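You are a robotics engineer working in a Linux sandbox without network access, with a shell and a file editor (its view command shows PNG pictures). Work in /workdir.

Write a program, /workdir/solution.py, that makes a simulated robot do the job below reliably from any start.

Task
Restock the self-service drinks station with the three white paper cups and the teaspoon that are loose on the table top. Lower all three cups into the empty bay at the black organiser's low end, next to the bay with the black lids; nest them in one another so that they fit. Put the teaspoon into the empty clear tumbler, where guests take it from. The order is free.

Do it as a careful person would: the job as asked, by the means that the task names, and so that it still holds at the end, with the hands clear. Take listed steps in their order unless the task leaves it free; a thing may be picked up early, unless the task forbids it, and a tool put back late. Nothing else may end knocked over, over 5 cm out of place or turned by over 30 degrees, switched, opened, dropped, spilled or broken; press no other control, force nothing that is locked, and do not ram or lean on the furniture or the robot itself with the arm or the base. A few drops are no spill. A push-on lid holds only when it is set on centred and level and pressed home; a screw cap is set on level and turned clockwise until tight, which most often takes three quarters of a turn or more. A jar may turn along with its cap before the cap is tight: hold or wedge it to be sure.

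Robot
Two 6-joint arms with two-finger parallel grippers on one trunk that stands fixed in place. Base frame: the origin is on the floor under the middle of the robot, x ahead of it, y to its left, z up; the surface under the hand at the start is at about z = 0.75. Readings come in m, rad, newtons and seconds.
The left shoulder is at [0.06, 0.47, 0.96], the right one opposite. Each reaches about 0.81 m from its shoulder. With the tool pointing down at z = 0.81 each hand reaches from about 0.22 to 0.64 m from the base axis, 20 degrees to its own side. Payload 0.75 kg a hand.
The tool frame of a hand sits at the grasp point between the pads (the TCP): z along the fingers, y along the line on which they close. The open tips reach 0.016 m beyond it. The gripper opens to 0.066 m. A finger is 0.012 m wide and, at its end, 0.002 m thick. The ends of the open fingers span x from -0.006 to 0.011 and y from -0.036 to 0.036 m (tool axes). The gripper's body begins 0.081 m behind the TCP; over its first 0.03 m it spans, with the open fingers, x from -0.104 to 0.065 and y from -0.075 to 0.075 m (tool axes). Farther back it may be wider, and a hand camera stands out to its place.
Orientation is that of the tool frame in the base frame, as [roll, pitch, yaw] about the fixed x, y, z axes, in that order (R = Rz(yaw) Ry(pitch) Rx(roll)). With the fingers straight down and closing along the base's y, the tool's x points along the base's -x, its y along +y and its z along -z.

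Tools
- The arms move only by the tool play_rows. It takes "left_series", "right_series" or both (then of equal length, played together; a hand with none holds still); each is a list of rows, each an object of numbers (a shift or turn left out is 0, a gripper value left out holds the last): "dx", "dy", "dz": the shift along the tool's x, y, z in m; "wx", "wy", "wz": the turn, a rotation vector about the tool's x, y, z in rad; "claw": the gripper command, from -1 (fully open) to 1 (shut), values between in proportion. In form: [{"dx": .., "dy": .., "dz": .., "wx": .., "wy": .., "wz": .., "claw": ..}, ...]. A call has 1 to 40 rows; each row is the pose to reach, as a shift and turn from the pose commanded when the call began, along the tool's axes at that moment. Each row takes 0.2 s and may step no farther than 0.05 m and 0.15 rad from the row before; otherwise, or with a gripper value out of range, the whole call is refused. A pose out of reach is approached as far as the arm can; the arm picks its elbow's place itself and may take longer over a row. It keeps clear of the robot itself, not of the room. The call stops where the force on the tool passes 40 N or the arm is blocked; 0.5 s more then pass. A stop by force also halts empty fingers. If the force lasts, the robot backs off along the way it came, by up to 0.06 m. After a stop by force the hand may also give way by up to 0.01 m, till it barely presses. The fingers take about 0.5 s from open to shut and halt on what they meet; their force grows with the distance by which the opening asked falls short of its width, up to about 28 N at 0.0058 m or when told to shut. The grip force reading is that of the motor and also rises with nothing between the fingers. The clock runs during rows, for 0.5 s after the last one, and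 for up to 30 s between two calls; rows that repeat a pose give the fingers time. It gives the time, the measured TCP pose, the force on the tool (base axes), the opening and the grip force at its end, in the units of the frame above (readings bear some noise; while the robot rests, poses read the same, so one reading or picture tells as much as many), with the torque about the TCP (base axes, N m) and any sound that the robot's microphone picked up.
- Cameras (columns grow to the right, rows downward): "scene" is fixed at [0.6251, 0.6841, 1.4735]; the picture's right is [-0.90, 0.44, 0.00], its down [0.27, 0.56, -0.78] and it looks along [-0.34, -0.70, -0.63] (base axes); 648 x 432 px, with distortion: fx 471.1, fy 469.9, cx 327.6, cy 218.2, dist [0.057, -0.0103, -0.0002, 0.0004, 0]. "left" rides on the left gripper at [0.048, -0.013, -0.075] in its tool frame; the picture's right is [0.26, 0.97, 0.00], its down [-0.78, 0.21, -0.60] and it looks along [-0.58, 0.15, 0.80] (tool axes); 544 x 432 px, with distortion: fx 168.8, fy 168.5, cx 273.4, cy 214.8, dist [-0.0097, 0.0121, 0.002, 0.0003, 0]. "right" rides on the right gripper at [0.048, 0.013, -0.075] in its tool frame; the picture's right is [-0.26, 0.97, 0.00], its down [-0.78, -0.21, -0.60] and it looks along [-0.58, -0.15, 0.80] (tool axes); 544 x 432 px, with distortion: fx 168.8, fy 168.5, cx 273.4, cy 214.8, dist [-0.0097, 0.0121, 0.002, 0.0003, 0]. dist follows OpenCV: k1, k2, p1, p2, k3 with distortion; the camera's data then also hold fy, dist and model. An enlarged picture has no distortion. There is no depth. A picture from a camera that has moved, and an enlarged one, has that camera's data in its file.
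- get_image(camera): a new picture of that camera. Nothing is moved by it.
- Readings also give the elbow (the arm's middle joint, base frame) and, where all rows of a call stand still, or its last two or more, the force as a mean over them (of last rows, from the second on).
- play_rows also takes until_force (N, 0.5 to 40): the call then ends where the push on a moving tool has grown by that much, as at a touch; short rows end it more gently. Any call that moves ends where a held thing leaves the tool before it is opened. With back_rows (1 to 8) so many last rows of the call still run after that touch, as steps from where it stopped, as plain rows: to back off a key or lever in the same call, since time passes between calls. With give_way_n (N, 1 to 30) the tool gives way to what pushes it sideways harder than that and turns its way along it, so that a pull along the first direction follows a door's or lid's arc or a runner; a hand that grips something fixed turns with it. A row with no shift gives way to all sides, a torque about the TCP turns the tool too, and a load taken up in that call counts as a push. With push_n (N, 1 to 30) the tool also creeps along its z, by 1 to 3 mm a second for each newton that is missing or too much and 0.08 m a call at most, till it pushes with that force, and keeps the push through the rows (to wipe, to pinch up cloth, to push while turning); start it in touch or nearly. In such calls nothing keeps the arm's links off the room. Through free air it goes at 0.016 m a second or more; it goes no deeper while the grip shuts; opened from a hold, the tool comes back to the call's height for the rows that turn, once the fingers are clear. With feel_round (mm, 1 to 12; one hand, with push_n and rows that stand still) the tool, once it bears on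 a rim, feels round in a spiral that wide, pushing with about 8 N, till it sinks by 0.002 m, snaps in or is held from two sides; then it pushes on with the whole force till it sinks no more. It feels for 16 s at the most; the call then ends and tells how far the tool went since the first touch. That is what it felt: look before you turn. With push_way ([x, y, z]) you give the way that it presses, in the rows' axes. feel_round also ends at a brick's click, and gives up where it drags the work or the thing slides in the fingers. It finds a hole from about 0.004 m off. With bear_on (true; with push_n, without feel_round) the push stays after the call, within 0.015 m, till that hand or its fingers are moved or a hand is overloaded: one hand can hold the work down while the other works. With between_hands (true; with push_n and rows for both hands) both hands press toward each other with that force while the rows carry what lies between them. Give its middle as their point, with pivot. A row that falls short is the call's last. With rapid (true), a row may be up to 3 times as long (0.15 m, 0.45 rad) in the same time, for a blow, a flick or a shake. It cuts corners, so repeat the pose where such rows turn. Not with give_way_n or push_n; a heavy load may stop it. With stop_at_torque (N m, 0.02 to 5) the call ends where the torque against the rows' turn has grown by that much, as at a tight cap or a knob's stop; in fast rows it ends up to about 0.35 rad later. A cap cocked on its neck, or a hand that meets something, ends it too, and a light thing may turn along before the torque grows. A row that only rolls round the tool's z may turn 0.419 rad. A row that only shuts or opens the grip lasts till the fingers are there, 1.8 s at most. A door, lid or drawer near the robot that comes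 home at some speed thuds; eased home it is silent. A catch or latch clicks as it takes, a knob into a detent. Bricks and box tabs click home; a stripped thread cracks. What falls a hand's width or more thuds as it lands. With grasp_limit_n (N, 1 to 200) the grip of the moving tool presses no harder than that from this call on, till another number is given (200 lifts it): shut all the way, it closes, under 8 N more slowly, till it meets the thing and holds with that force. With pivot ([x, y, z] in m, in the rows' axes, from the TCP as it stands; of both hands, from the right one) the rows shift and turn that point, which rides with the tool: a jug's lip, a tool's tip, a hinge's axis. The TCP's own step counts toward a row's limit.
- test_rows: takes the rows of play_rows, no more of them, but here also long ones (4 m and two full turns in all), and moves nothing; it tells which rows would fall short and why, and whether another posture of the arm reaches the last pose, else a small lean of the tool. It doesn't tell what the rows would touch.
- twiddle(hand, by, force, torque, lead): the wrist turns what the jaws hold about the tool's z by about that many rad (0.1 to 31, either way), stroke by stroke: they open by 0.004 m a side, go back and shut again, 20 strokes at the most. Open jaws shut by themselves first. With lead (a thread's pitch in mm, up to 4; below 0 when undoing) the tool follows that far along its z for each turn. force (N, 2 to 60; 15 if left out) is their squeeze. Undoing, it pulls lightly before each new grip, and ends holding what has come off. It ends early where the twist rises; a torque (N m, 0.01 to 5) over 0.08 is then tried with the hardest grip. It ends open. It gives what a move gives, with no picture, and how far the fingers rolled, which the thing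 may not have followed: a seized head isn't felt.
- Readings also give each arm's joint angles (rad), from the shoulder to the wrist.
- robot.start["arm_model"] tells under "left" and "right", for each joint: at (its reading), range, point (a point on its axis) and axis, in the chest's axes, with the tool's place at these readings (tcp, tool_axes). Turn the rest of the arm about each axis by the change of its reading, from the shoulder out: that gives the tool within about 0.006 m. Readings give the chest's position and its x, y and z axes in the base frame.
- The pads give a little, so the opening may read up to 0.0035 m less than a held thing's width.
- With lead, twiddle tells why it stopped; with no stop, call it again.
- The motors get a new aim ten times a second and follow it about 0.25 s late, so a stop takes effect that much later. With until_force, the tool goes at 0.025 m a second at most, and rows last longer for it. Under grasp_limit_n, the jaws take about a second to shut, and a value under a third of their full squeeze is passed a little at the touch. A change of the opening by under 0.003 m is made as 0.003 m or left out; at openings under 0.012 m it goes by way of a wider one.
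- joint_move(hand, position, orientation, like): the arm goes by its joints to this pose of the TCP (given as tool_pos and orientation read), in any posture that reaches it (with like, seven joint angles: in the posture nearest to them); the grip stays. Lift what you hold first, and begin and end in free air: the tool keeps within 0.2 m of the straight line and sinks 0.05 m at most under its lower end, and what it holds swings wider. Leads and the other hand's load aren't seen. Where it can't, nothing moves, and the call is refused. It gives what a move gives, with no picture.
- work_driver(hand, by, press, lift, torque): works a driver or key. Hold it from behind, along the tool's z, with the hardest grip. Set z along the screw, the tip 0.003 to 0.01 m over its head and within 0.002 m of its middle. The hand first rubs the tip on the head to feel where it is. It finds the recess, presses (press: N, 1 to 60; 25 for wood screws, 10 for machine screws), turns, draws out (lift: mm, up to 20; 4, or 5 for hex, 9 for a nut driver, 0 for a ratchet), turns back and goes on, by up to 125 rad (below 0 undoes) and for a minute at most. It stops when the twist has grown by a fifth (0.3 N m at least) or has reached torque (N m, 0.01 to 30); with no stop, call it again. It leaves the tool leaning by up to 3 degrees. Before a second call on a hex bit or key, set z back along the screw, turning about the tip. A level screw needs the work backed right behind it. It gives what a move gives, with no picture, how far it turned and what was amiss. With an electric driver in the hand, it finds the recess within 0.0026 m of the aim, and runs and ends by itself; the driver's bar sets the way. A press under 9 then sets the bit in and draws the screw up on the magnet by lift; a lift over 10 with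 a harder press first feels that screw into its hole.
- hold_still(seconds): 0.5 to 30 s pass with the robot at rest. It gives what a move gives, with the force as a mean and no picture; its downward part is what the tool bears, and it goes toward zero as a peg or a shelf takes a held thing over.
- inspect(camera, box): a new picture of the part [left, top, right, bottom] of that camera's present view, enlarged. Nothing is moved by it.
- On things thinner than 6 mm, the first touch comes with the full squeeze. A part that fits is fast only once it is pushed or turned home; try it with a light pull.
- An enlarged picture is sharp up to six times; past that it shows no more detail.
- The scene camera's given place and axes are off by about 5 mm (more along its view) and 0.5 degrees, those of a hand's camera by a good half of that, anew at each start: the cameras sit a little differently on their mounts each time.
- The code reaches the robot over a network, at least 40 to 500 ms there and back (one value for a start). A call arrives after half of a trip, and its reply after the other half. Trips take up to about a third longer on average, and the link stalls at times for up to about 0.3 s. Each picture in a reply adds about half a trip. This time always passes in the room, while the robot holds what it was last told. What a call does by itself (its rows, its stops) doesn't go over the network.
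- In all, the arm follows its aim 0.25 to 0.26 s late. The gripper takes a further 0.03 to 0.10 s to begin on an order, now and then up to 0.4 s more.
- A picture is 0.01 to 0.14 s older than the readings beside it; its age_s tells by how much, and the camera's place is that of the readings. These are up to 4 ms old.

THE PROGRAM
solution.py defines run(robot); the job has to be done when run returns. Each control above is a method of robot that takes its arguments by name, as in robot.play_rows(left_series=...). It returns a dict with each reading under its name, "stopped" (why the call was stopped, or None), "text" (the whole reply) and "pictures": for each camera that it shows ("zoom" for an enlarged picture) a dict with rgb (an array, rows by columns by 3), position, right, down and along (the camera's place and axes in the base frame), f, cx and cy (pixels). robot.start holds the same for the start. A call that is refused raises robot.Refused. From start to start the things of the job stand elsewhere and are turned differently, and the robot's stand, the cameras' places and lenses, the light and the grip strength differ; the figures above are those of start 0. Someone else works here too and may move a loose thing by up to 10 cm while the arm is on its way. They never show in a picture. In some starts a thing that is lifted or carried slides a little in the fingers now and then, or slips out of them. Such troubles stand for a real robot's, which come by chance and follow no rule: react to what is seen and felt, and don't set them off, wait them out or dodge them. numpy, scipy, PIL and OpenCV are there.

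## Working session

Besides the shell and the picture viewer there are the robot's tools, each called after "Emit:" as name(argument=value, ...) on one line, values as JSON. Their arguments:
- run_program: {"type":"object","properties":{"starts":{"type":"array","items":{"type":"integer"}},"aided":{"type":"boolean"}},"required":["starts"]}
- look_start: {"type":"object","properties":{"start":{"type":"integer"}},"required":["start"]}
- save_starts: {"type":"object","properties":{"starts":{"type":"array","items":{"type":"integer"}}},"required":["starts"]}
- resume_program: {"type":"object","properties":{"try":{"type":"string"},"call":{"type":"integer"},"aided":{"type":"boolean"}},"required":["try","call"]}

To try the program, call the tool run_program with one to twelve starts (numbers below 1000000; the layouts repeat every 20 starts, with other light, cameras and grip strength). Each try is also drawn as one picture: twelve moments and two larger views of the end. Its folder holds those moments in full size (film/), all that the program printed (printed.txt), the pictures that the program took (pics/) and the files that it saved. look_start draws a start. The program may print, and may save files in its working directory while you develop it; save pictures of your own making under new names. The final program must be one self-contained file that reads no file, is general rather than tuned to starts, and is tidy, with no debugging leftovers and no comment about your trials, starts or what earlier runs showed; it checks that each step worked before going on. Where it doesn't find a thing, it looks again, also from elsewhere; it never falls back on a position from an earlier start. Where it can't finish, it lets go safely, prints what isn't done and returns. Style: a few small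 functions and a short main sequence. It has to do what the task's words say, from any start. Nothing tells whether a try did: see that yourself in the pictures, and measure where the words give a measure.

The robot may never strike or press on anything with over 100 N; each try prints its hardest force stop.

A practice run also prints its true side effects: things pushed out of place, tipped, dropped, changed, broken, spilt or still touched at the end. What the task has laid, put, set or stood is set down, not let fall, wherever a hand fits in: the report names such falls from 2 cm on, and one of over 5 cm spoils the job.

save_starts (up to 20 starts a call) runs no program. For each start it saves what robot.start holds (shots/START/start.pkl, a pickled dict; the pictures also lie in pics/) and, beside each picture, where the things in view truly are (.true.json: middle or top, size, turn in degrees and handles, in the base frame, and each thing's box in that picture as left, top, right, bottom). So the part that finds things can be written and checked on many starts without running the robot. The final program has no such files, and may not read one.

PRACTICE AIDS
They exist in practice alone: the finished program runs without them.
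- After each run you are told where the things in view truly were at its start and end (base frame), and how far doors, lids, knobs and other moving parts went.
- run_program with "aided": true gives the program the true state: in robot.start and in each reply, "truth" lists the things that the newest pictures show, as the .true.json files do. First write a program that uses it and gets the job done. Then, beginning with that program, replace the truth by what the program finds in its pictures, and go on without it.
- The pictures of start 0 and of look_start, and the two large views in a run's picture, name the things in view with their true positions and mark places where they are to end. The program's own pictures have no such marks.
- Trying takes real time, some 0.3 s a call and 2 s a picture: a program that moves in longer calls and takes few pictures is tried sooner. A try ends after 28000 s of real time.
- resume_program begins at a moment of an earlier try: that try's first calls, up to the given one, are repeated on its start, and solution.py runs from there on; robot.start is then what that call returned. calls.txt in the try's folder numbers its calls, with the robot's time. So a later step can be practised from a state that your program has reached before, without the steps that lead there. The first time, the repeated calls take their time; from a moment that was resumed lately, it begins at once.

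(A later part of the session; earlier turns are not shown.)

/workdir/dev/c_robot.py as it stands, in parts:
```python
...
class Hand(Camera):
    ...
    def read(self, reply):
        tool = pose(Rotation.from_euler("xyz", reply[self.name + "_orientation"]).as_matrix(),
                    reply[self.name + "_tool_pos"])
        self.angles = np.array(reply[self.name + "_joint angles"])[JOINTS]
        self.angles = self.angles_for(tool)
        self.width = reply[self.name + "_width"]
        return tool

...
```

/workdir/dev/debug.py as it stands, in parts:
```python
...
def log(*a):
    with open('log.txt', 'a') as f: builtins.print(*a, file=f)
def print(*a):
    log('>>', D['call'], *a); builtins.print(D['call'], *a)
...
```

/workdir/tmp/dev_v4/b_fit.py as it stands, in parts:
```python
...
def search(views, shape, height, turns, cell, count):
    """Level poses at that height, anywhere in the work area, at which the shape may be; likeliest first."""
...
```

```bash
cd /workdir; for s in 13 18; do echo == $s; grep -A60 DROP runs/017_start$s/log.txt | grep -v "^  \[\|settled\|  grip" | grep -v "truth.*0.8[3-9]\|truth.*0.9" | cut -c1-330 | head -22; done; for s in 4 2 12; do echo == $s; grep -A45 LAY runs/017_start$s/log.txt | grep -v truth | cut -c1-250 | head -24; done
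```

```text
== 13
DROP [0.451 0.191 1.067]
   SOUND 207 ['heard: thud']
>> 209 the cup is not seen in the left hand
[14] call 246 t 754 cpu 35 cups [0.249 0.248 0.88  1.   ] [0.292 0.178 0.794 0.125] stack [0.591 0.215 0.882] bay [0.592 0.214 0.753] tumbler [ 0.5   -0.151  0.84 ] spoon [ 0.309 -0.105  0.75 ] Spoon scores [0.48 0.21] [0.97 0.31] [0.88 0.85] [0.7 0.3] [0.74 0.31] [0.74 0.31] 
  plan cup stack left q [ 0.574 -0.199  2.527  0.629  0.796 -1.932] tool z [-0.135 -0.414 -0.9  ] at [-0.038  0.019 -0.014] cpu 3
[21] call 315 t 952 cpu 29 cups [0.292 0.178 0.794 0.125] stack [0.591 0.215 0.898] bay [0.591 0.214 0.753] tumbler [ 0.5   -0.151  0.84 ] spoon [ 0.308 -0.105  0.75 ] Spoon scores [0.48 0.18] [0.98 0.28] [0.9  0.81] [0.7  0.31] [0.72 0.38] [0.72 0.38] 
  plan teaspoon tumbler right q [0.935 0.868 1.234 0.047 1.321 0.262] tool z [ 0.296 -0.    -0.955] at [-0.019  0.     0.003] cpu 9
      truth 330 play_rows teaspoon [ 0.311 -0.108  0.773] tilt 3 yaw -143.0 [0.764, 0.782]
[28] call 384 t 1157 cpu 93 cups [0.292 0.178 0.794 0.125] stack [0.591 0.215 0.898] bay [0.592 0.214 0.753] tumbler [ 0.5  -0.15  0.84] spoon [ 0.498 -0.131  0.816] Spoon scores [0.49 0.21] [0.93 0.3 ] [0.89 0.82] [0.74 0.3 ] [0.34 0.34] [0.59 0.58] [0.59 0.58] [0.59 0.58] [0.59 0.58] 
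>> 384 Not done: only 2 of the cups seen in the bay
== 18
DROP [0.444 0.211 1.046]
   SOUND 166 ['heard: thud']
>> 168 the cup is not seen in the left hand
[12] call 205 t 655 cpu 33 cups [0.246 0.268 0.879 1.   ] [0.303 0.211 0.794 0.125] stack [0.593 0.165 0.882] bay [0.593 0.165 0.753] tumbler [ 0.471 -0.25   0.841] spoon [0.407 0.014 0.75 ] Spoon scores [0.52 0.24] [0.97 0.4 ] [0.93 0.86] [0.7  0.28] [0.87 0.42] [0.87 0.42] 
  plan cup stack left q [ 1.201 -0.016  2.31  -0.563  0.826  1.595] tool z [ 0.426  0.09  -0.9  ] at [ 0.003 -0.042 -0.014] cpu 5
[19] call 276 t 875 cpu 36 cups [0.303 0.211 0.794 0.125] stack [0.593 0.165 0.9  ] bay [0.592 0.165 0.753] tumbler [ 0.471 -0.25   0.841] spoon [0.407 0.014 0.75 ] Spoon scores [0.52 0.25] [0.95 0.38] [0.91 0.74] [0.73 0.27] [0.85 0.43] [0.85 0.43] 
  plan teaspoon tumbler right q [ 1.089  1.039  0.89  -0.336  1.148 -1.635] tool z [ 0.296 -0.    -0.955] at [-0.019  0.     0.003] cpu 15
      truth 291 play_rows teaspoon [0.408 0.01  0.762] tilt 0 yaw -15.0 [0.755, 0.77]
[26] call 345 t 1095 cpu 88 cups [0.303 0.211 0.794 0.125] stack [0.593 0.166 0.9  ] bay [0.592 0.165 0.753] tumbler [ 0.471 -0.25   0.841] spoon [ 0.457 -0.236  0.814] Spoon scores [0.53 0.22] [0.93 0.29] [0.9  0.61] [0.74 0.3 ] [0.44 0.44] [0.66 0.65] [0.66 0.65] [0.66 0.65] [0.66 0.65] 
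>> 345 Not done: only 2 of the cups seen in the bay
== 4
LAY [0.36  0.116 0.85 ] [0.325 0.851 0.412]
  grip 0.03 call 95 w 0.0298 tool [0.374 0.094 0.883] q [ 0.587  0.344  1.969  1.387  0.662 -0.022] F [3.5, -0.7, 5.4] widths [0.0018, 0.0018, 0.0018, 0.0018]
[5] call 131 t 415 cpu 32 cups [0.248 0.196 0.879 1.   ] [0.421 0.278 0.879 1.   ] [0.37  0.133 0.794 0.125] stack None bay [0.595 0.162 0.753] tumbler [ 0.549 -0.244  0.841] spoon [0.44  0.036 0.75 ] Spoon scores [0.63 0.25] [0.98 0.32] [0.95 0.91] 
  plan cup organiser left q [ 0.694  0.226  1.974 -0.426  0.735  1.097] tool z [ 0.426  0.09  -0.9  ] at [ 0.003 -0.042 -0.014] cpu 4
  [6] call 137 cup d [ 0  0  0 -1  1  0] at [0.421 0.278 0.879] score [1.29] w 0.0278
  [7] call 140 cup d [0 0 0 0 0 0] at [0.421 0.278 0.879] score [1.27] w 0.0278
  settled [ 0.7 -0.2  0.3  2.2  2.   1.7]
  grip 0 call 144 w 0.0014 tool [0.422 0.234 0.881] q [ 0.694  0.227  1.973 -0.437  0.73   1.094] F [6.1, -5.9, 9.3] widths [0.0014]
  [8] call 147 cup d [ -1  -1  -3 -76   4   0] at [0.423 0.276 0.898] score [1.2  1.16] w 0.001
  [9] call 151 organiser d [0 1 0 0 0 1] at [0.54  0.106 0.75 ] score [0.86] w 0.001
  [10] call 153 cup d [0 0 0 0 0 0] at [0.596 0.165 0.997] score [1.12 1.07] w 0.001
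  [11] call 157 cup d [ 0  0  0 -1  1  0] at [0.593 0.161 0.917] score [1.07 1.04] w 0.001
  settled [-0.5  0.6  0.1  0.4 -7.6  6.1]
  grip 0.022 call 161 w 0.022 tool [0.557 0.141 0.884] q [ 0.518  0.603  1.341  0.215  0.718 -0.565] F [0.1, 0.5, 5.1] widths [0.001, 0.001, 0.001, 0.001, 0.001, 0.001, 0.001, 0.001]
[12] call 197 t 606 cpu 34 cups [0.248 0.196 0.879 1.   ] [0.37  0.132 0.794 0.125] stack [0.601 0.141 0.882] bay [0.595 0.162 0.753] tumbler [ 0.549 -0.244  0.841] spoon [0.44  0.036 0.75 ] Spoon scores [0.58 0.29] [1.   0.32] [0.98 0.9 ] [0.81 0.32
  plan cup stack left q [0.478 0.625 1.73  1.164 0.873 0.742] tool z [ 0.642 -0.093 -0.761] at [-0.006 -0.042 -0.014] cpu 2
  [13] call 203 cup d [ 0  1  0  3 -2  5] at [0.37  0.133 0.795] score [1.08] w 0.028
  [14] call 206 cup d [ 0  0  0  0  1 -4] at [0.37  0.133 0.794] score [0.98] w 0.028
  settled [ 1.  -0.9  1.7 -4.9 -9.3 -2.1]
  grip 0 call 210 w 0.0022 tool [0.409 0.115 0.809] q [0.479 0.622 1.733 1.172 0.865 0.733] F [-6.7, 4.6, 5.0] widths [0.0022]
  [15] call 213 cup d [ -1  -3   3  20 -19  74] at [0.369 0.128 0.814] score [0.69 0.64] w 0.0022
  [16] call 217 cup_rim d [-1  1  1 -2  7  0] at [0.6   0.142 0.883] score [0.99] w 0.0022
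  [17] call 219 cup d [-1  0  1  4  2  0] at [0.6   0.142 1.034] score [0.88 0.86] w 0.0022
  [18] call 223 cup d [-1 -1  0  4 31  0] at [0.598 0.14  0.94 ] score [0.7  0.62] w 0.0022
== 2
LAY [ 0.356 -0.19   0.85 ] [-0.433  0.802  0.412]
  grip 0.03 call 209 w 0.0296 tool [ 0.379 -0.163  0.823] q [1.002 1.035 0.958 0.985 0.47  2.761] F [-10.3, 17.3, 6.0] widths [0.0007, 0.0007, 0.0007, 0.0007]
[14] call 247 t 756 cpu 35 cups [0.248 0.246 0.879 1.   ] [ 0.348 -0.164  0.794  0.125] stack [0.59  0.209 0.885] bay [0.59  0.209 0.753] tumbler [ 0.496 -0.204  0.84 ] spoon [ 0.232 -0.015  0.75 ] Spoon scores [0.5  0.27] [0.93 0.25] [0.88 0.87] [0.
  plan cup stack left q [ 1.271 -0.028  2.338 -0.667  0.708  1.404] tool z [ 0.435 -0.023 -0.9  ] at [-0.008 -0.041 -0.014] cpu 2
  [15] call 253 cup d [0 0 0 4 0 0] at [0.248 0.246 0.88 ] score [1.32] w 0.0282
  [16] call 256 cup d [ 0  0  0 -1  0  0] at [0.248 0.246 0.879] score [1.29] w 0.0282
  settled [ 0.8  1.2  0.8 -2.6 -2.1  6.9]
  grip 0 call 260 w 0.0014 tool [0.237 0.206 0.881] q [ 1.269 -0.03   2.34  -0.67   0.711  1.409] F [0.5, 1.2, 5.1] widths [0.0014]
  [17] call 263 cup d [ 1 -1  0 -6 24  0] at [0.248 0.247 0.905] score [1.19 1.16] w 0.0014
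  [18] call 268 cup_rim d [-1  0 -3  6 10  0] at [0.589 0.21  0.883] score [0.97] w 0.001
  [19] call 270 cup d [ -1   1   1 -53 -27   0] at [0.59  0.211 1.035] score [1.19 1.14] w 0.001
  [20] call 274 cup d [  0   0  -1 -35  -9   0] at [0.588 0.208 0.937] score [0.97 0.93] w 0.0007
  settled [-1.3  0.8  1.3 -6.1  1.6  0.5]
  grip 0.022 call 278 w 0.0218 tool [0.55  0.191 0.906] q [ 0.497  0.526  1.385  0.09   0.804 -0.677] F [1.9, -2.2, 5.2] widths [0.0014, 0.0014, 0.001, 0.001, 0.0007, 0.0007, 0.0007, 0.0007, 0.0007]
[21] call 316 t 955 cpu 28 cups [ 0.348 -0.164  0.794  0.125] stack [0.589 0.209 0.901] bay [0.59  0.209 0.753] tumbler [ 0.495 -0.204  0.84 ] spoon [ 0.231 -0.015  0.75 ] Spoon scores [0.47 0.28] [0.92 0.32] [0.85 0.81] [0.7 0.3] [0.81 0.41] [0.81 0
  plan cup stack left q [ 1.25   0.963  1.214 -1.939  0.394 -2.194] tool z [ 0.291 -0.324 -0.9  ] at [-0.035 -0.023 -0.014] cpu 3
  [22] call 323 cup d [-1  0 -1  1  0  1] at [ 0.347 -0.164  0.793] score [1.33] w 0.0275
  [23] call 326 cup d [0 0 1 0 0 1] at [ 0.348 -0.164  0.794] score [1.31] w 0.0275
  settled [-0.3  0.2 -1.3 -5.1 -0.9 -0.2]
  grip 0 call 330 w 0.0017 tool [ 0.369 -0.158  0.831] q [ 1.248  0.966  1.211 -1.94   0.387 -2.196] F [-4.4, 12.5, 5.3] widths [0.0017]
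  [24] call 333 cup d [  2  -1   0 -38 -23  29] at [ 0.35  -0.161  0.796] score [1.01 0.99] w 0.0017
  [25] call 338 cup_rim d [-1  0 -2  0  6  0] at [0.588 0.209 0.899] score [0.96] w 0.0014
  [26] call 340 cup d [  0   2   1 -84 -46   1] at [0.586 0.212 1.053] score [1.2  1.16] w 0.0014
  [27] call 344 cup d [ 0  0  0 -3 -3  0] at [0.587 0.209 0.951] score [1.04 0.89] w 0.0014
== 12
LAY [0.282 0.065 0.85 ] [-0.125 -0.902  0.412]
  grip 0.03 call 170 w 0.0302 tool [0.25  0.081 0.867] q [ 1.203  0.906  0.946 -0.225  1.987 -0.984] F [-3.5, 8.8, 1.9] widths [0.0014, 0.0013, 0.0013, 0.0013]
>> 170 the left arm cannot reach a pose
[12] call 207 t 635 cpu 80 cups [0.229 0.273 0.879 1.   ] [0.429 0.046 0.794 0.125] stack [0.59  0.165 0.882] bay [0.591 0.164 0.753] tumbler [ 0.546 -0.207  0.841] spoon [0.235 0.06  0.75 ] Spoon scores [0.45 0.23] [0.99 0.28] [0.94 0.79] [0.77 0.31
  plan cup stack left q [ 1.26  -0.026  2.336 -0.619  0.869  1.673] tool z [ 0.426  0.09  -0.9  ] at [ 0.003 -0.042 -0.014] cpu 7
  [13] call 214 cup d [0 0 0 0 0 0] at [0.229 0.273 0.879] score [1.38] w 0.0277
  [14] call 217 cup d [0 0 0 0 0 0] at [0.229 0.273 0.879] score [1.36] w 0.0277
  settled [ 1.8 -0.6  0.6  2.3 -2.9 -2.6]
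  grip 0 call 221 w 0.0022 tool [0.23  0.229 0.881] q [ 1.255 -0.024  2.332 -0.623  0.872  1.663] F [-1.1, -2.8, 8.1] widths [0.0022]
  [15] call 224 cup d [  1  -1  -2 -49  11   0] at [0.23  0.271 0.903] score [1.16 1.12] w 0.002
  [16] call 229 cup_rim d [ 0  0  1  6 23  0] at [0.59  0.165 0.883] score [1.06] w 0.002
  [17] call 231 cup d [ 0  0  0 -2 -1  0] at [0.593 0.168 1.032] score [1.22 1.16] w 0.002
  [18] call 235 cup d [ 0  0  0 -2  3  0] at [0.588 0.166 0.939] score [0.98 0.95] w 0.002
  settled [ 0.8 -0.1 -1.1  2.1 -0.8 -0.2]
  grip 0.022 call 239 w 0.022 tool [0.553 0.144 0.906] q [ 0.561  0.597  1.284  0.094  0.791 -0.545] F [1.2, -2.1, 1.2] widths [0.002, 0.002, 0.002, 0.002, 0.002, 0.002, 0.002, 0.002, 0.002]
[19] call 277 t 845 cpu 79 cups [0.429 0.046 0.794 0.125] stack [0.591 0.165 0.9  ] bay [0.591 0.164 0.753] tumbler [ 0.546 -0.207  0.841] spoon [0.235 0.06  0.75 ] Spoon scores [0.44 0.25] [0.98 0.25] [0.96 0.96] [0.77 0.29] [0.67 0.37] [0.67 0.37] 
  plan teaspoon tumbler right q [1.123 0.748 1.468 0.491 0.695 2.539] tool z [ 0.296  0.19  -0.936] at [-0.012  0.     0.005] cpu 13
  [20] call 283 spoon d [  0  -1   0   0   0 -10] at [0.235 0.059 0.75 ] score [0.9] w 0.0191
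  [21] call 286 spoon d [0 0 0 0 0 3] at [0.235 0.059 0.75 ] score [0.97] w 0.0191
  settled [-0.7 -0.4 -0.8 -2.3  1.5  7.7]
  grip 0 call 290 w 0.0018 tool [0.234 0.039 0.768] q [1.124 0.748 1.469 0.487 0.694 2.539] F [-5.3, -12.4, 5.3] widths [0.0018]
  [22] call 293 spoon d [  -2   -1   -4 -164  -31    4] at [0.232 0.056 0.76 ] score [0.31 0.27] w 0.0018
  [23] call 297 tumbler_rim d [0 0 0 0 0 0] at [ 0.546 -0.208  0.841] score [1.14] w 0.0018
  [24] call 299 spoon d [-2  1  3 66 -7 89] at [ 0.563 -0.21   0.926] score [0.51 0.39] w 0.0018
```

```bash
cd /workdir; cat > tmp/s1.py <<'EOF'
import glob,re,sys
for f in sorted(sum([glob.glob(f'/workdir/runs/{r}_*/log.txt') for r in sys.argv[1:]],[])):
    L=open(f).read().split('\n'); i=0
    idx=[i for i,l in enumerate(L) if l.startswith('  plan') or l.startswith('  grip at')]+[len(L)]
    for a,b in zip(idx,idx[1:]):
        B=L[a:b]
        if 'plan cup' in B[0]:
            if any('left the tool' in l for l in B): print('CUP SLIP',f)
            continue
        g=[l for l in B if l.startswith('  grip 0 call')]
        if not g: continue
        w=re.search(r' w (\S+)',g[0])[1]
        m=re.search(r'tool z (\[.*?\])(?: at (\[.*?\]))?',B[0]); desc=(m[1]+' '+str(m[2])) if m else B[0][9:]
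        st=[re.search(r'row (\d+)',l)[1] for l in B if 'STOP' in l and 'left the tool' in l]
        rel=[l for l in B if l.startswith('  grip 0.022')]
        ws=re.search(r'widths (.*)',rel[0])[1] if rel else ''
        k=B.index(g[0]); tr=[re.search(r'teaspoon (.*)',l)[1] for l in B[k:k+3] if 'truth' in l and 'teaspoon' in l][:1]
        print(f.split('/')[-2].ljust(12),B[0].split()[2][:5],w,re.sub(' +',' ',desc).ljust(48),'SLIP '+st[0] if st else '       ',ws[-22:],*[re.sub(r'\[.*?\] ','',t,1) for t in tr])
EOF
python tmp/s1.py 009 010 011 012 017; sed -n '/call 153/,/call 197/p' runs/017_start4/log.txt | cut -c1-200
```

```text
009_start1   table 0.0062 [-0.149 0. -0.989] None                          SLIP 19  tilt 2 yaw 47.0 [0.754, 0.771]
009_start10  tumbl 0.0062 [ 0.149 -0. -0.989] None                                 .0062, 0.0062, 0.0062] tilt 1 yaw -19.0 [0.754, 0.77]
009_start12  tumbl 0.0059 [ 0.296 0.19 -0.936] None                                .0059, 0.0059, 0.0059] tilt 2 yaw 77.0 [0.753, 0.768]
009_start13  tumbl 0.0061 [ 0.149 -0. -0.989] None                                 .0061, 0.0061, 0.0061] tilt 2 yaw -143.0 [0.753, 0.77]
009_start15  table 0.0059 [ 0. 0.199 -0.98 ] None                          SLIP 5  tilt 3 yaw -151.0 [0.749, 0.765]
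009_start15  table 0.0067 [ 0. 0.199 -0.98 ] None                                  .0067, 0.0067, 0.0067] tilt 14 yaw -152.0 [0.747, 0.768]
009_start15  tumbl 0.0064 [ 0.435 -0. -0.9 ] None                                  .0064, 0.0064, 0.0064] tilt 1 yaw 105.0 [0.75, 0.765]
009_start16  tumbl 0.0064 [ 0.296 -0. -0.955] None                                 .0064, 0.0064, 0.0064] tilt 18 yaw -137.0 [0.751, 0.774]
009_start17  tumbl 0.0061 [ 0.296 0. -0.955] None                                  .0061, 0.0061, 0.0061] tilt 16 yaw -164.0 [0.75, 0.773]
009_start5   tumbl 0.0061 [ 0.296 -0. -0.955] None                                 .0061, 0.0061, 0.0061] tilt 1 yaw 115.0 [0.752, 0.767]
009_start7   tumbl 0.0062 [ 0.149 -0. -0.989] None                                 .0062, 0.0062, 0.0062] tilt 1 yaw -172.0 [0.756, 0.773]
009_start8   table 0.0061 [-0.149 0. -0.989] None                                  .0061, 0.0061, 0.0061] tilt 1 yaw 37.0 [0.755, 0.77]
009_start8   tumbl 0.0065 [ 0.435 -0. -0.9 ] None                                  .0065, 0.0065, 0.0065] tilt 6 yaw 119.0 [0.749, 0.768]
011_start0   [-0.0 0.0048  [-0.004 0. 0.002] [-0.149 0. -0.989]            SLIP 5 [0.0048, 0.0] tilt 13 yaw -179.0 [0.765, 0.786]
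011_start0   [-0.0 0.0052  [-0.004 0. 0.001] [ 0. 0. -1.]                          .0052, 0.0052, 0.0052] tilt 19 yaw -178.0 [0.765, 0.788]
011_start0   [-0.0 0.0052  [-0.004 0. 0.002] [-0.149 0. -0.989]            SLIP 4 [0.0052, 0.0] tilt 19 yaw 126.0 [0.757, 0.782]
011_start0   [-0.0 0.0052  [-0.004 0. 0.002] [-0.149 0. -0.989]                    .0052, 0.0052, 0.0052] tilt 2 yaw 120.0 [0.762, 0.78]
011_start16  [-0.0 0.0067  [-0.004 0. 0.001] [ 0. 0. -1.]                          [0.0067, 0.0067] tilt 5 yaw -132.0 [0.762, 0.781]
011_start16  [-0.0 0.0054  [-0.004 0. 0.001] [ 0. 0. -1.]                          .0054, 0.0054, 0.0054] tilt 2 yaw 179.0 [0.761, 0.777]
011_start16  [-0.0 0.0054  [-0.004 0. 0.003] [ 0.296 -0. -0.955]                   .0054, 0.0054, 0.0054] tilt 1 yaw -26.0 [0.763, 0.779]
011_start16  [-0.0 0.0051  [-0.004 0. 0.002] [-0.149 0. -0.989]                    .0051, 0.0051, 0.0051] tilt 5 yaw -157.0 [0.761, 0.779]
011_start16  [-0.0 0.0051  [-0.004 0. 0.002] [-0.149 0. -0.989]                    [0.0051, 0.0048] tilt 14 yaw -73.0 [0.755, 0.776]
011_start16  [-0.0 0.0051  [-0.004 0. 0.002] [-0.149 0. -0.989]                    .0051, 0.0051, 0.0051] tilt 12 yaw 176.0 [0.87, 0.912]
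011_start16  [-0.0 0.0051  [-0.004 0. 0.003] [ 0.296 -0. -0.955]                   [0.0051, 0.0051] tilt 20 yaw 114.0 [0.755, 0.78]
011_start16  [-0.0 0.0051  [-0.004 0. 0.001] [ 0. 0. -1.]                          [0.0051, 0.0051] tilt 10 yaw -173.0 [0.764, 0.783]
011_start16  [-0.0 0.0051  [-0.004 0. 0.002] [-0.149 0. -0.989]                    [0.0051, 0.0051] tilt 5 yaw -173.0 [0.76, 0.778]
011_start16  [-0.0 0.0051  [-0.004 0. 0.002] [-0.149 0. -0.989]                    .0051, 0.0051, 0.0051] tilt 5 yaw -179.0 [0.76, 0.778]
011_start17  [-0.0 0.0052  [-0.004 0. 0.002] [-0.149 0. -0.989]            SLIP 10 [0.0052, 0.0] tilt 3 yaw -170.0 [0.759, 0.777]
011_start17  [-0.0 0.0049  [-0.004 0. 0.002] [ 0.296 0. -0.955]                    .0049, 0.0049, 0.0049] tilt 15 yaw -125.0 [0.756, 0.779]
011_start17  [-0.0 0.0052  [-0.004 0. 0.003] [ 0.296 -0. -0.955]                   .0052, 0.0052, 0.0052] tilt 13 yaw -40.0 [0.765, 0.785]
011_start17  [-0.0 0.0052  [-0.004 0. 0.003] [ 0.435 0. -0.9 ]                     [0.0017, 0.002] tilt 88 yaw -98.0 [0.749, 0.785]
011_start5   [-0.0 0.0052  [-0.004 0. 0.003] [ 0.296 -0. -0.955]                   [0.0052, 0.0052] tilt 2 yaw 114.0 [0.764, 0.78]
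011_start5   [-0.0 0.0052  [-0.004 0. 0.003] [ 0.296 -0. -0.955]                   .0052, 0.0052, 0.0052] tilt 12 yaw 119.0 [0.764, 0.787]
012_start20  tumbl 0.0061 [ 0.149 -0. -0.989] [-0.019 0. 0.002]                    .0061, 0.0061, 0.0061] tilt 1 yaw 176.0 [0.761, 0.777]
012_start21  table 0.0063 [-0.149 0. -0.989] [-0.019 0. 0.002]                     .0063, 0.0063, 0.0063] tilt 1 yaw 47.0 [0.761, 0.779]
012_start21  tumbl 0.0063 [ 0.296 -0. -0.955] [-0.019 0. 0.003]                    .0063, 0.0063, 0.0063] tilt 3 yaw 103.0 [0.765, 0.782]
012_start22  table 0.0062 [-0.343 0. -0.939] [-0.019 0. 0.003]                     .0062, 0.0062, 0.0062] tilt 1 yaw -49.0 [0.763, 0.779]
012_start22  tumbl 0.0062 [ 0.296 -0. -0.955] [-0.019 0. 0.003]                    .0062, 0.0062, 0.0062] tilt 1 yaw -45.0 [0.764, 0.779]
012_start24  tumbl 0.0065 [ 0.435 0. -0.9 ] [-0.019 0. 0.003]                      .0065, 0.0065, 0.0065] tilt 1 yaw 41.0 [0.756, 0.772]
012_start26  tumbl 0.0061 [ 0.296 -0. -0.955] [-0.019 0. 0.003]                    .0061, 0.0061, 0.0061] tilt 2 yaw -107.0 [0.76, 0.776]
012_start27  tumbl 0.0062 [ 0.435 -0. -0.9 ] [-0.019 0. 0.003]                     .0062, 0.0062, 0.0062] tilt 1 yaw -172.0 [0.767, 0.782]
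012_start28  tumbl 0.0059 [ 0.296 0. -0.955] [-0.019 0. 0.002]                     .0059, 0.0059, 0.0018] tilt 18 yaw 30.0 [0.759, 0.783]
012_start32  tumbl 0.0055 [ 0.296 0.19 -0.936] [-0.012 0. 0.005]           SLIP 6  tilt 5 yaw 77.0 [0.757, 0.776]
012_start32  tumbl 0.0055 [ 0.296 0.19 -0.936] [-0.012 0. 0.005]                   .0018, 0.0018, 0.0018] tilt 3 yaw 77.0 [0.759, 0.776]
012_start34  table 0.0035 [ 0. 0. -1.] [0.008 0. 0.001]                            [0.0] tilt 87 yaw -61.0 [0.752, 0.801]
012_start34  table 0.0051 [ 0. 0. -1.] [-0.004 0. 0.001]                           .0051, 0.0051, 0.0051] tilt 11 yaw -51.0 [0.758, 0.779]
012_start34  tumbl 0.0062 [ 0.296 -0. -0.955] [-0.019 0. 0.003]                    .0059, 0.0059, 0.0059] tilt 66 yaw 145.0 [0.885, 1.02]
012_start35  table 0.0051 [-0.343 0. -0.939] [-0.004 0. 0.003]                     .0051, 0.0051, 0.0051] tilt 1 yaw -150.0 [0.76, 0.776]
012_start35  tumbl 0.0064 [ 0.435 -0. -0.9 ] [-0.019 0. 0.003]                     .0064, 0.0064, 0.0064] tilt 3 yaw 118.0 [0.767, 0.783]
012_start38  tumbl 0.0061 [ 0.435 -0. -0.9 ] [-0.019 0. 0.003]             SLIP 17  tilt 2 yaw -15.0 [0.756, 0.772]
012_start38  tumbl 0.0061 [ 0.296 -0. -0.955] [-0.019 0. 0.003]                    .0061, 0.0061, 0.0061] tilt 175 yaw 146.0 [0.759, 0.78]
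012_start39  table 0.0062 [ 0.149 -0. -0.989] [-0.019 0. 0.002]                    .0062, 0.0062, 0.0062] tilt 2 yaw -87.0 [0.764, 0.78]
012_start39  tumbl 0.0062 [ 0.435 -0. -0.9 ] [-0.019 0. 0.003]                     .0062, 0.0062, 0.0062] tilt 6 yaw 90.0 [0.755, 0.773]
017_start12  tumbl 0.0018 [ 0.296 0.19 -0.936] [-0.012 0. 0.005]                   .0018, 0.0018, 0.0018] tilt 75 yaw 70.0 [0.755, 0.795]
017_start13  tumbl 0.0061 [ 0.296 -0. -0.955] [-0.019 0. 0.003]                    .0061, 0.0061, 0.0061] tilt 3 yaw -143.0 [0.764, 0.782]
017_start14  table 0.0053 [-0.149 -0.196 -0.969] [-0.012 0. 0.004]                 .0053, 0.0053, 0.0053] tilt 2 yaw -68.0 [0.756, 0.774]
017_start14  tumbl 0.0061 [ 0.296 -0. -0.955] [-0.019 0. 0.003]                    .0061, 0.0061, 0.0061] tilt 1 yaw -74.0 [0.763, 0.779]
017_start17  tumbl 0.0061 [ 0.149 -0. -0.989] [-0.019 0. 0.002]                    .0061, 0.0061, 0.0061] tilt 4 yaw -172.0 [0.758, 0.777]
017_start18  tumbl 0.006 [ 0.296 -0. -0.955] [-0.019 0. 0.003]                    , 0.006, 0.006, 0.006] tilt 0 yaw -15.0 [0.755, 0.77]
017_start2   table 0.0061 [-0.343 0. -0.939] [-0.019 0. 0.003]                     .0061, 0.0061, 0.0061] tilt 3 yaw -48.0 [0.763, 0.78]
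017_start2   tumbl 0.0061 [ 0.296 -0. -0.955] [-0.019 0. 0.003]                    .0061, 0.0061, 0.0061] tilt 6 yaw -45.0 [0.766, 0.783]
017_start34  table 0.0051 [-0.343 -0.187 -0.921] [-0.012 0. 0.005]         SLIP 5  tilt 1 yaw -67.0 [0.761, 0.776]
017_start4   tumbl 0.006 [ 0.435 0. -0.9 ] [-0.019 0. 0.003]                      , 0.006, 0.006, 0.006] tilt 3 yaw 41.0 [0.757, 0.773]
017_start6   tumbl 0.0063 [ 0.296 -0. -0.955] [-0.019 0. 0.003]                    .0063, 0.0063, 0.0063] tilt 1 yaw -108.0 [0.76, 0.775]
017_start7   tumbl 0.006 [ 0.149 -0. -0.989] [-0.019 0. 0.002]                    , 0.006, 0.006, 0.006] tilt 1 yaw -171.0 [0.765, 0.781]
017_start7   tumbl 0.0062 [ 0.149 -0. -0.989] [-0.019 0. 0.002]                    .0062, 0.0062, 0.0062] tilt 1 yaw 133.0 [0.772, 0.787]
  [10] call 153 cup d [0 0 0 0 0 0] at [0.596 0.165 0.997] score [1.12 1.07] w 0.001
      truth 154 play_rows paper cup [0.593 0.167 0.923] tilt 1 yaw -162.0 [0.857, 0.989]
      truth 155 play_rows paper cup [0.592 0.163 0.852] tilt 0 yaw -163.0 [0.787, 0.917]
  [11] call 157 cup d [ 0  0  0 -1  1  0] at [0.593 0.161 0.917] score [1.07 1.04] w 0.001
      truth 158 play_rows paper cup [0.594 0.164 0.844] tilt 0 yaw -162.0 [0.779, 0.909]
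      truth 159 play_rows paper cup [0.595 0.163 0.832] tilt 0 yaw -162.0 [0.767, 0.898]
      truth 160 play_rows paper cup [0.594 0.165 0.82 ] tilt 0 yaw -162.0 [0.754, 0.885]
  settled [-0.5  0.6  0.1  0.4 -7.6  6.1]
      truth 161 play_rows paper cup [0.6   0.144 0.818] tilt 0 yaw -169.0 [0.753, 0.883]
  grip 0.022 call 161 w 0.022 tool [0.557 0.141 0.884] q [ 0.518  0.603  1.341  0.215  0.718 -0.565] F [0.1, 0.5, 5.1] widths [0.001, 0.001, 0.001, 0.001, 0.001, 0.001, 0.001, 0.001]
[12] call 197 t 606 cpu 34 cups [0.248 0.196 0.879 1.   ] [0.37  0.132 0.794 0.125] stack [0.601 0.141 0.882] bay [0.595 0.162 0.753] tumbler [ 0.549 -0.244  0.841] spoon [0.44  0.036 0.75 ] Spoon sco/workdir/tmp/s1.py:18: DeprecationWarning: 'count' is passed as positional argument
  print(f.split('/')[-2].ljust(12),B[0].split()[2][:5],w,re.sub(' +',' ',desc).ljust(48),'SLIP '+st[0] if st else '       ',ws[-22:],*[re.sub(r'\[.*?\] ','',t,1) for t in tr])
```

```bash
cd /workdir; for f in runs/012*/log.txt runs/017*/log.txt; do echo $f | cut -c6-17; grep '^\[' $f | grep -v "spoon \[.* 0.75 \]" | sed 's/cups.*spoon \[/[/; s/cups.*spoon None/None/' | cut -c1-200; done | paste -s | sed 's/\t01/\n01/g; s/\t/\n     /g' | grep -v "^01.*[0-9/l]$" ; tail -5 runs/017_start12/log.txt | cut -c1-100; grep -A30 "call 299" runs/017_start12/log.txt | cut -c1-200 | head -24
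```

```text
     [29] call 329 t 1014 cpu 52 [ 0.489 -0.213  0.813] Spoon scores [0.54 0.32] [0.92 0.31] [0.82 0.48] [0.43 0.43] [0.77 0.77] [0.77 0.77] 
     [37] call 428 t 1372 cpu 99 [ 0.604 -0.108  0.811] Spoon scores [0.53 0.26] [0.94 0.31] [0.91 0.53] [0.38 0.38] [0.65 0.59] [0.65 0.59] [0.65 0.59] [0.65 0.59] 
     [35] call 389 t 1202 cpu 94 None Spoon scores [0.41 0.21] [0.94 0.38] [0.93 0.49] [0.46 0.44] [0.55 0.53] [0.55 0.53] [0.55 0.53] [0.55 0.53] INCOMPLETE
     [36] call 413 t 1310 cpu 149 [ 0.498 -0.185  0.819] TurnedSpoon scores [0.45 0.28] [0.96 0.41] [0.93 0.5 ] [0.45 0.44] [0.58 0.57] [0.58 0.57] [0.58 0.58] [0.58 0.58] 
     [29] call 346 t 1075 cpu 98 [ 0.548 -0.22   0.814] Spoon scores [0.57 0.3 ] [0.94 0.42] [0.88 0.53] [0.45 0.42] [0.63 0.62] [0.63 0.62] [0.63 0.62] [0.63 0.62] 
     [29] call 328 t 1071 cpu 87 [ 0.475 -0.144  0.813] Spoon scores [0.55 0.21] [0.89 0.32] [0.86 0.55] [0.38 0.33] [0.69 0.68] [0.69 0.68] [0.69 0.68] [0.69 0.68] 
     [29] call 345 t 1061 cpu 69 [ 0.58  -0.054  0.813] Spoon scores [0.56 0.22] [0.87 0.3 ] [0.86 0.51] [0.4  0.38] [0.78 0.74] [0.78 0.74] 
     [32] call 371 t 1165 cpu 61 [ 0.607 -0.055  0.814] Spoon scores [0.43 0.29] [0.89 0.25] [0.99 0.41] [0.48 0.42] [0.7 0.7] [0.7 0.7] 
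     [33] call 367 t 1288 cpu 49 [ 0.565 -0.224  0.813] Spoon scores [0.61 0.21] [0.95 0.38] [0.88 0.45] [0.46 0.4 ] [0.79 0.78] [0.79 0.78] 
     [52] call 650 t 2360 cpu 44 [ 0.556 -0.238  0.812] Spoon scores [0.61 0.24] [0.96 0.37] [0.89 0.37] [0.4  0.37] [0.79 0.77] [0.79 0.77] 
     [35] call 389 t 1195 cpu 98 [ 0.486 -0.155  0.812] Spoon scores [0.41 0.24] [0.91 0.3 ] [0.94 0.56] [0.53 0.43] [0.67 0.67] [0.67 0.67] [0.67 0.67] [0.67 0.67] 
     [35] call 404 t 1438 cpu 91 None Spoon scores [0.69 0.28] [0.9  0.38] [0.92 0.46] [0.33 0.31] [0.43 0.39] [0.43 0.39] [0.43 0.42] [0.43 0.42] INCOMPLETE
     [36] call 427 t 1551 cpu 135 None Spoon scores [0.74 0.29] [0.96 0.44] [0.92 0.51] [0.44 0.34] [0.44 0.42] [0.44 0.44] [0.44 0.44] [0.44 0.44] INCOMPLETE
     [37] call 453 t 1678 cpu 205 [ 0.449 -0.228  0.816] TurnedSpoon scores [0.74 0.29] [0.98 0.43] [0.96 0.51] [0.43 0.4 ] [0.45 0.44] [0.48 0.45] [0.56 0.48] [0.56 0.48] 
     [37] call 453 t 1353 cpu 62 [ 0.634 -0.151  0.812] Spoon scores [0.54 0.29] [0.81 0.43] [0.8  0.47] [0.53 0.43] [0.74 0.71] [0.74 0.71] 
     [26] call 345 t 1055 cpu 84 None Spoon scores [0.44 0.2 ] [0.97 0.41] [0.97 0.96] [0.77 0.3 ] [0.41 0.4 ] [0.46 0.42] [0.46 0.46] [0.46 0.46] [0.46 0.46] INCOMPLETE
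     [27] call 371 t 1166 cpu 127 None Spoon scores [0.49 0.31] [0.96 0.39] [0.97 0.7 ] [0.77 0.35] [0.45 0.4 ] [0.5  0.45] [0.5  0.49] [0.5  0.49] [0.5  0.49] INCOMPLETE
     [28] call 397 t 1288 cpu 195 None Spoon scores [0.52 0.31] [0.97 0.4 ] [0.99 0.82] [0.83 0.37] [0.45 0.4 ] [0.53 0.52] [0.53 0.52] [0.53 0.52] [0.53 0.52] INCOMPLETE
     [34] call 463 t 1494 cpu 82 None Spoon scores [0.44 0.24] [0.97 0.25] [0.93 0.92] [0.5  0.48] [0.5  0.48] [0.5  0.48] [0.5  0.48] [0.5  0.48] INCOMPLETE
     [35] call 489 t 1604 cpu 115 None Spoon scores [0.47 0.27] [0.97 0.42] [0.98 0.94] [0.45 0.42] [0.51 0.46] [0.51 0.48] [0.51 0.5 ] [0.51 0.5 ] INCOMPLETE
     [36] call 515 t 1727 cpu 165 None Spoon scores [0.51 0.28] [0.97 0.41] [1.   0.99] [0.44 0.44] [0.47 0.47] [0.48 0.47] [0.49 0.48] [0.49 0.48] INCOMPLETE
     [43] call 589 t 1942 cpu 78 None Spoon scores [0.43 0.25] [0.97 0.37] [0.95 0.49] [0.48 0.48] [0.48 0.48] [0.5  0.48] [0.5  0.48] [0.5  0.48] INCOMPLETE
     [44] call 615 t 2052 cpu 132 None Spoon scores [0.49 0.28] [0.97 0.44] [0.98 0.55] [0.46 0.4 ] [0.46 0.44] [0.5  0.46] [0.5  0.46] [0.5  0.46] INCOMPLETE
     [45] call 641 t 2174 cpu 187 None Spoon scores [0.51 0.26] [0.97 0.47] [1.   0.52] [0.55 0.43] [0.55 0.48] [0.55 0.52] [0.55 0.52] [0.55 0.52] INCOMPLETE
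     [28] call 384 t 1157 cpu 93 [ 0.498 -0.131  0.816] Spoon scores [0.49 0.21] [0.93 0.3 ] [0.89 0.82] [0.74 0.3 ] [0.34 0.34] [0.59 0.58] [0.59 0.58] [0.59 0.58] [0.59 0.58] 
     [35] call 429 t 1352 cpu 47 [ 0.556 -0.232  0.812] Spoon scores [0.53 0.26] [0.92 0.38] [0.92 0.49] [0.33 0.32] [0.78 0.76] [0.78 0.76] 
     [26] call 345 t 1095 cpu 88 [ 0.457 -0.236  0.814] Spoon scores [0.53 0.22] [0.93 0.29] [0.9  0.61] [0.74 0.3 ] [0.44 0.44] [0.66 0.65] [0.66 0.65] [0.66 0.65] [0.66 0.65] 
     [41] call 519 t 1548 cpu 79 [ 0.491 -0.186  0.815] Spoon scores [0.49 0.26] [0.92 0.31] [0.85 0.55] [0.42 0.37] [0.59 0.57] [0.59 0.57] [0.59 0.57] [0.59 0.57] 
     [26] call 337 t 1086 cpu 71 None Spoon scores [0.57 0.24] [0.99 0.37] [0.88 0.48] [0.37 0.34] [0.42 0.38] [0.42 0.39] [0.42 0.39] [0.42 0.39] INCOMPLETE
     [27] call 363 t 1201 cpu 127 None Spoon scores [0.66 0.27] [1.   0.39] [0.89 0.48] [0.47 0.35] [0.5  0.48] [0.5  0.48] [0.5  0.48] [0.5  0.48] INCOMPLETE
     [28] call 389 t 1327 cpu 165 [ 0.54  -0.21   0.805] Spoon scores [0.68 0.34] [1.   0.38] [0.95 0.5 ] [0.41 0.4 ] [0.57 0.52] [0.57 0.52] [0.57 0.52] [0.57 0.52] 
     [33] call 396 t 1199 cpu 75 [ 0.545 -0.228  0.813] Spoon scores [0.61 0.2 ] [0.96 0.32] [0.78 0.44] [0.47 0.39] [0.64 0.64] [0.64 0.64] [0.64 0.64] [0.64 0.64] 
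     [33] call 413 t 1323 cpu 39 [ 0.47  -0.148  0.811] Spoon scores [0.6  0.29] [0.91 0.28] [0.94 0.59] [0.46 0.38] [0.72 0.72] [0.72 0.72] 
     [47] call 572 t 1912 cpu 94 [ 0.574 -0.064  0.813] Spoon scores [0.4  0.21] [0.88 0.31] [0.83 0.52] [0.53 0.45] [0.66 0.66] [0.66 0.66] [0.66 0.66] [0.66 0.66] 
  grip 0.022 call 551 w 0.022 tool [0.55  0.154 0.924] q [ 0.447  0.52   1.433  0.6    0.699 -1.27 ]
[43] call 589 t 1942 cpu 78 cups stack [0.591 0.165 0.916] bay [0.591 0.164 0.753] tumbler [ 0.544 -
[44] call 615 t 2052 cpu 132 cups stack [0.591 0.165 0.916] bay [0.59  0.163 0.753] tumbler [ 0.544 
[45] call 641 t 2174 cpu 187 cups stack [0.591 0.165 0.916] bay [0.59  0.163 0.753] tumbler [ 0.544 
>> 641 Not done: the teaspoon not seen in the tumbler
  [24] call 299 spoon d [-2  1  3 66 -7 89] at [ 0.563 -0.21   0.926] score [0.51 0.39] w 0.0018
      truth 300 play_rows teaspoon [ 0.56  -0.202  0.92 ] tilt 94 yaw 138.0 [0.854, 0.985]
      truth 301 play_rows teaspoon [ 0.562 -0.207  0.864] tilt 93 yaw 138.0 [0.798, 0.93]
  [25] call 303 spoon d [ 0  1 -1 46 -4 28] at [ 0.566 -0.216  0.859] score [0.55 0.48] w 0.0018
      truth 304 play_rows teaspoon [ 0.562 -0.207  0.858] tilt 92 yaw 138.0 [0.792, 0.924]
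      truth 305 play_rows teaspoon [ 0.561 -0.206  0.847] tilt 91 yaw 139.0 [0.78, 0.913]
      truth 306 play_rows teaspoon [ 0.559 -0.206  0.831] tilt 91 yaw 140.0 [0.764, 0.898]
  settled [-0.9 -0.6 -1.  -6.6  3.7  0.7]
      truth 307 play_rows teaspoon [ 0.564 -0.207  0.82 ] tilt 85 yaw 142.0 [0.755, 0.885]
  grip 0.022 call 307 w 0.0218 tool [ 0.555 -0.206  0.849] q [ 0.721  0.764  1.312 -0.843  1.063  1.631] F [4.0, 3.3, 3.5] widths [0.0018, 0.0018, 0.0018, 0.0018, 0.0018, 0.0018, 0.0018, 0.0018]
[26] call 345 t 1055 cpu 84 cups [0.429 0.046 0.794 0.125] stack [0.591 0.165 0.9  ] bay [0.59  0.164 0.753] tumbler [ 0.544 -0.205  0.841] spoon None Spoon scores [0.44 0.2 ] [0.97 0.41] [0.97 0.96] 
[27] call 371 t 1166 cpu 127 cups [0.429 0.046 0.794 0.125] stack [0.591 0.165 0.9  ] bay [0.59  0.164 0.753] tumbler [ 0.544 -0.205  0.841] spoon None Spoon scores [0.49 0.31] [0.96 0.39] [0.97 0.7 ]
[28] call 397 t 1288 cpu 195 cups [0.429 0.046 0.794 0.125] stack [0.591 0.165 0.9  ] bay [0.59  0.164 0.753] tumbler [ 0.544 -0.205  0.841] spoon None Spoon scores [0.52 0.31] [0.97 0.4 ] [0.99 0.82]
  plan cup table right q [0.793 0.827 1.356 1.062 0.687 1.436] tool z [ 0.644  0.076 -0.761] at [ 0.005 -0.042 -0.014] cpu 36
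  [29] call 403 cup d [ 0  0  0 -6 -2  1] at [0.429 0.046 0.795] score [1.31] w 0.0277
  [30] call 406 cup d [ 0  0  1 -1  0  1] at [0.429 0.046 0.795] score [1.18] w 0.0277
  settled [-1.8 -1.6 -0.7 -5.3  1.5  3.9]
      truth 410 play_rows paper cup [0.406 0.11  0.788] tilt 82 yaw -153.0 [0.717, 0.858]
  grip 0 call 410 w 0.0025 tool [0.386 0.033 0.798] q [0.794 0.824 1.355 1.044 0.695 1.446] F [-9.5, -10.2, 6.1] widths [0.0025]
      truth 411 play_rows paper cup [0.407 0.107 0.798] tilt 82 yaw -154.0 [0.728, 0.868]
  [31] call 413 cup d [ -1   6   4 -15  11  99] at [0.427 0.047 0.809] score [1.07 1.  ] w 0.0025
      truth 414 play_rows paper cup [0.314 0.098 0.921] tilt 49 yaw -39.0 [0.837, 1.005]
      truth 415 play_rows paper cup [0.306 0.061 0.867] tilt 0 yaw 31.0 [0.802, 0.933]
  [32] call 417 cup d [ 2  2  0 -7 11  0] at [0.302 0.061 0.931] score [0.71 0.68] w 0.0025
```

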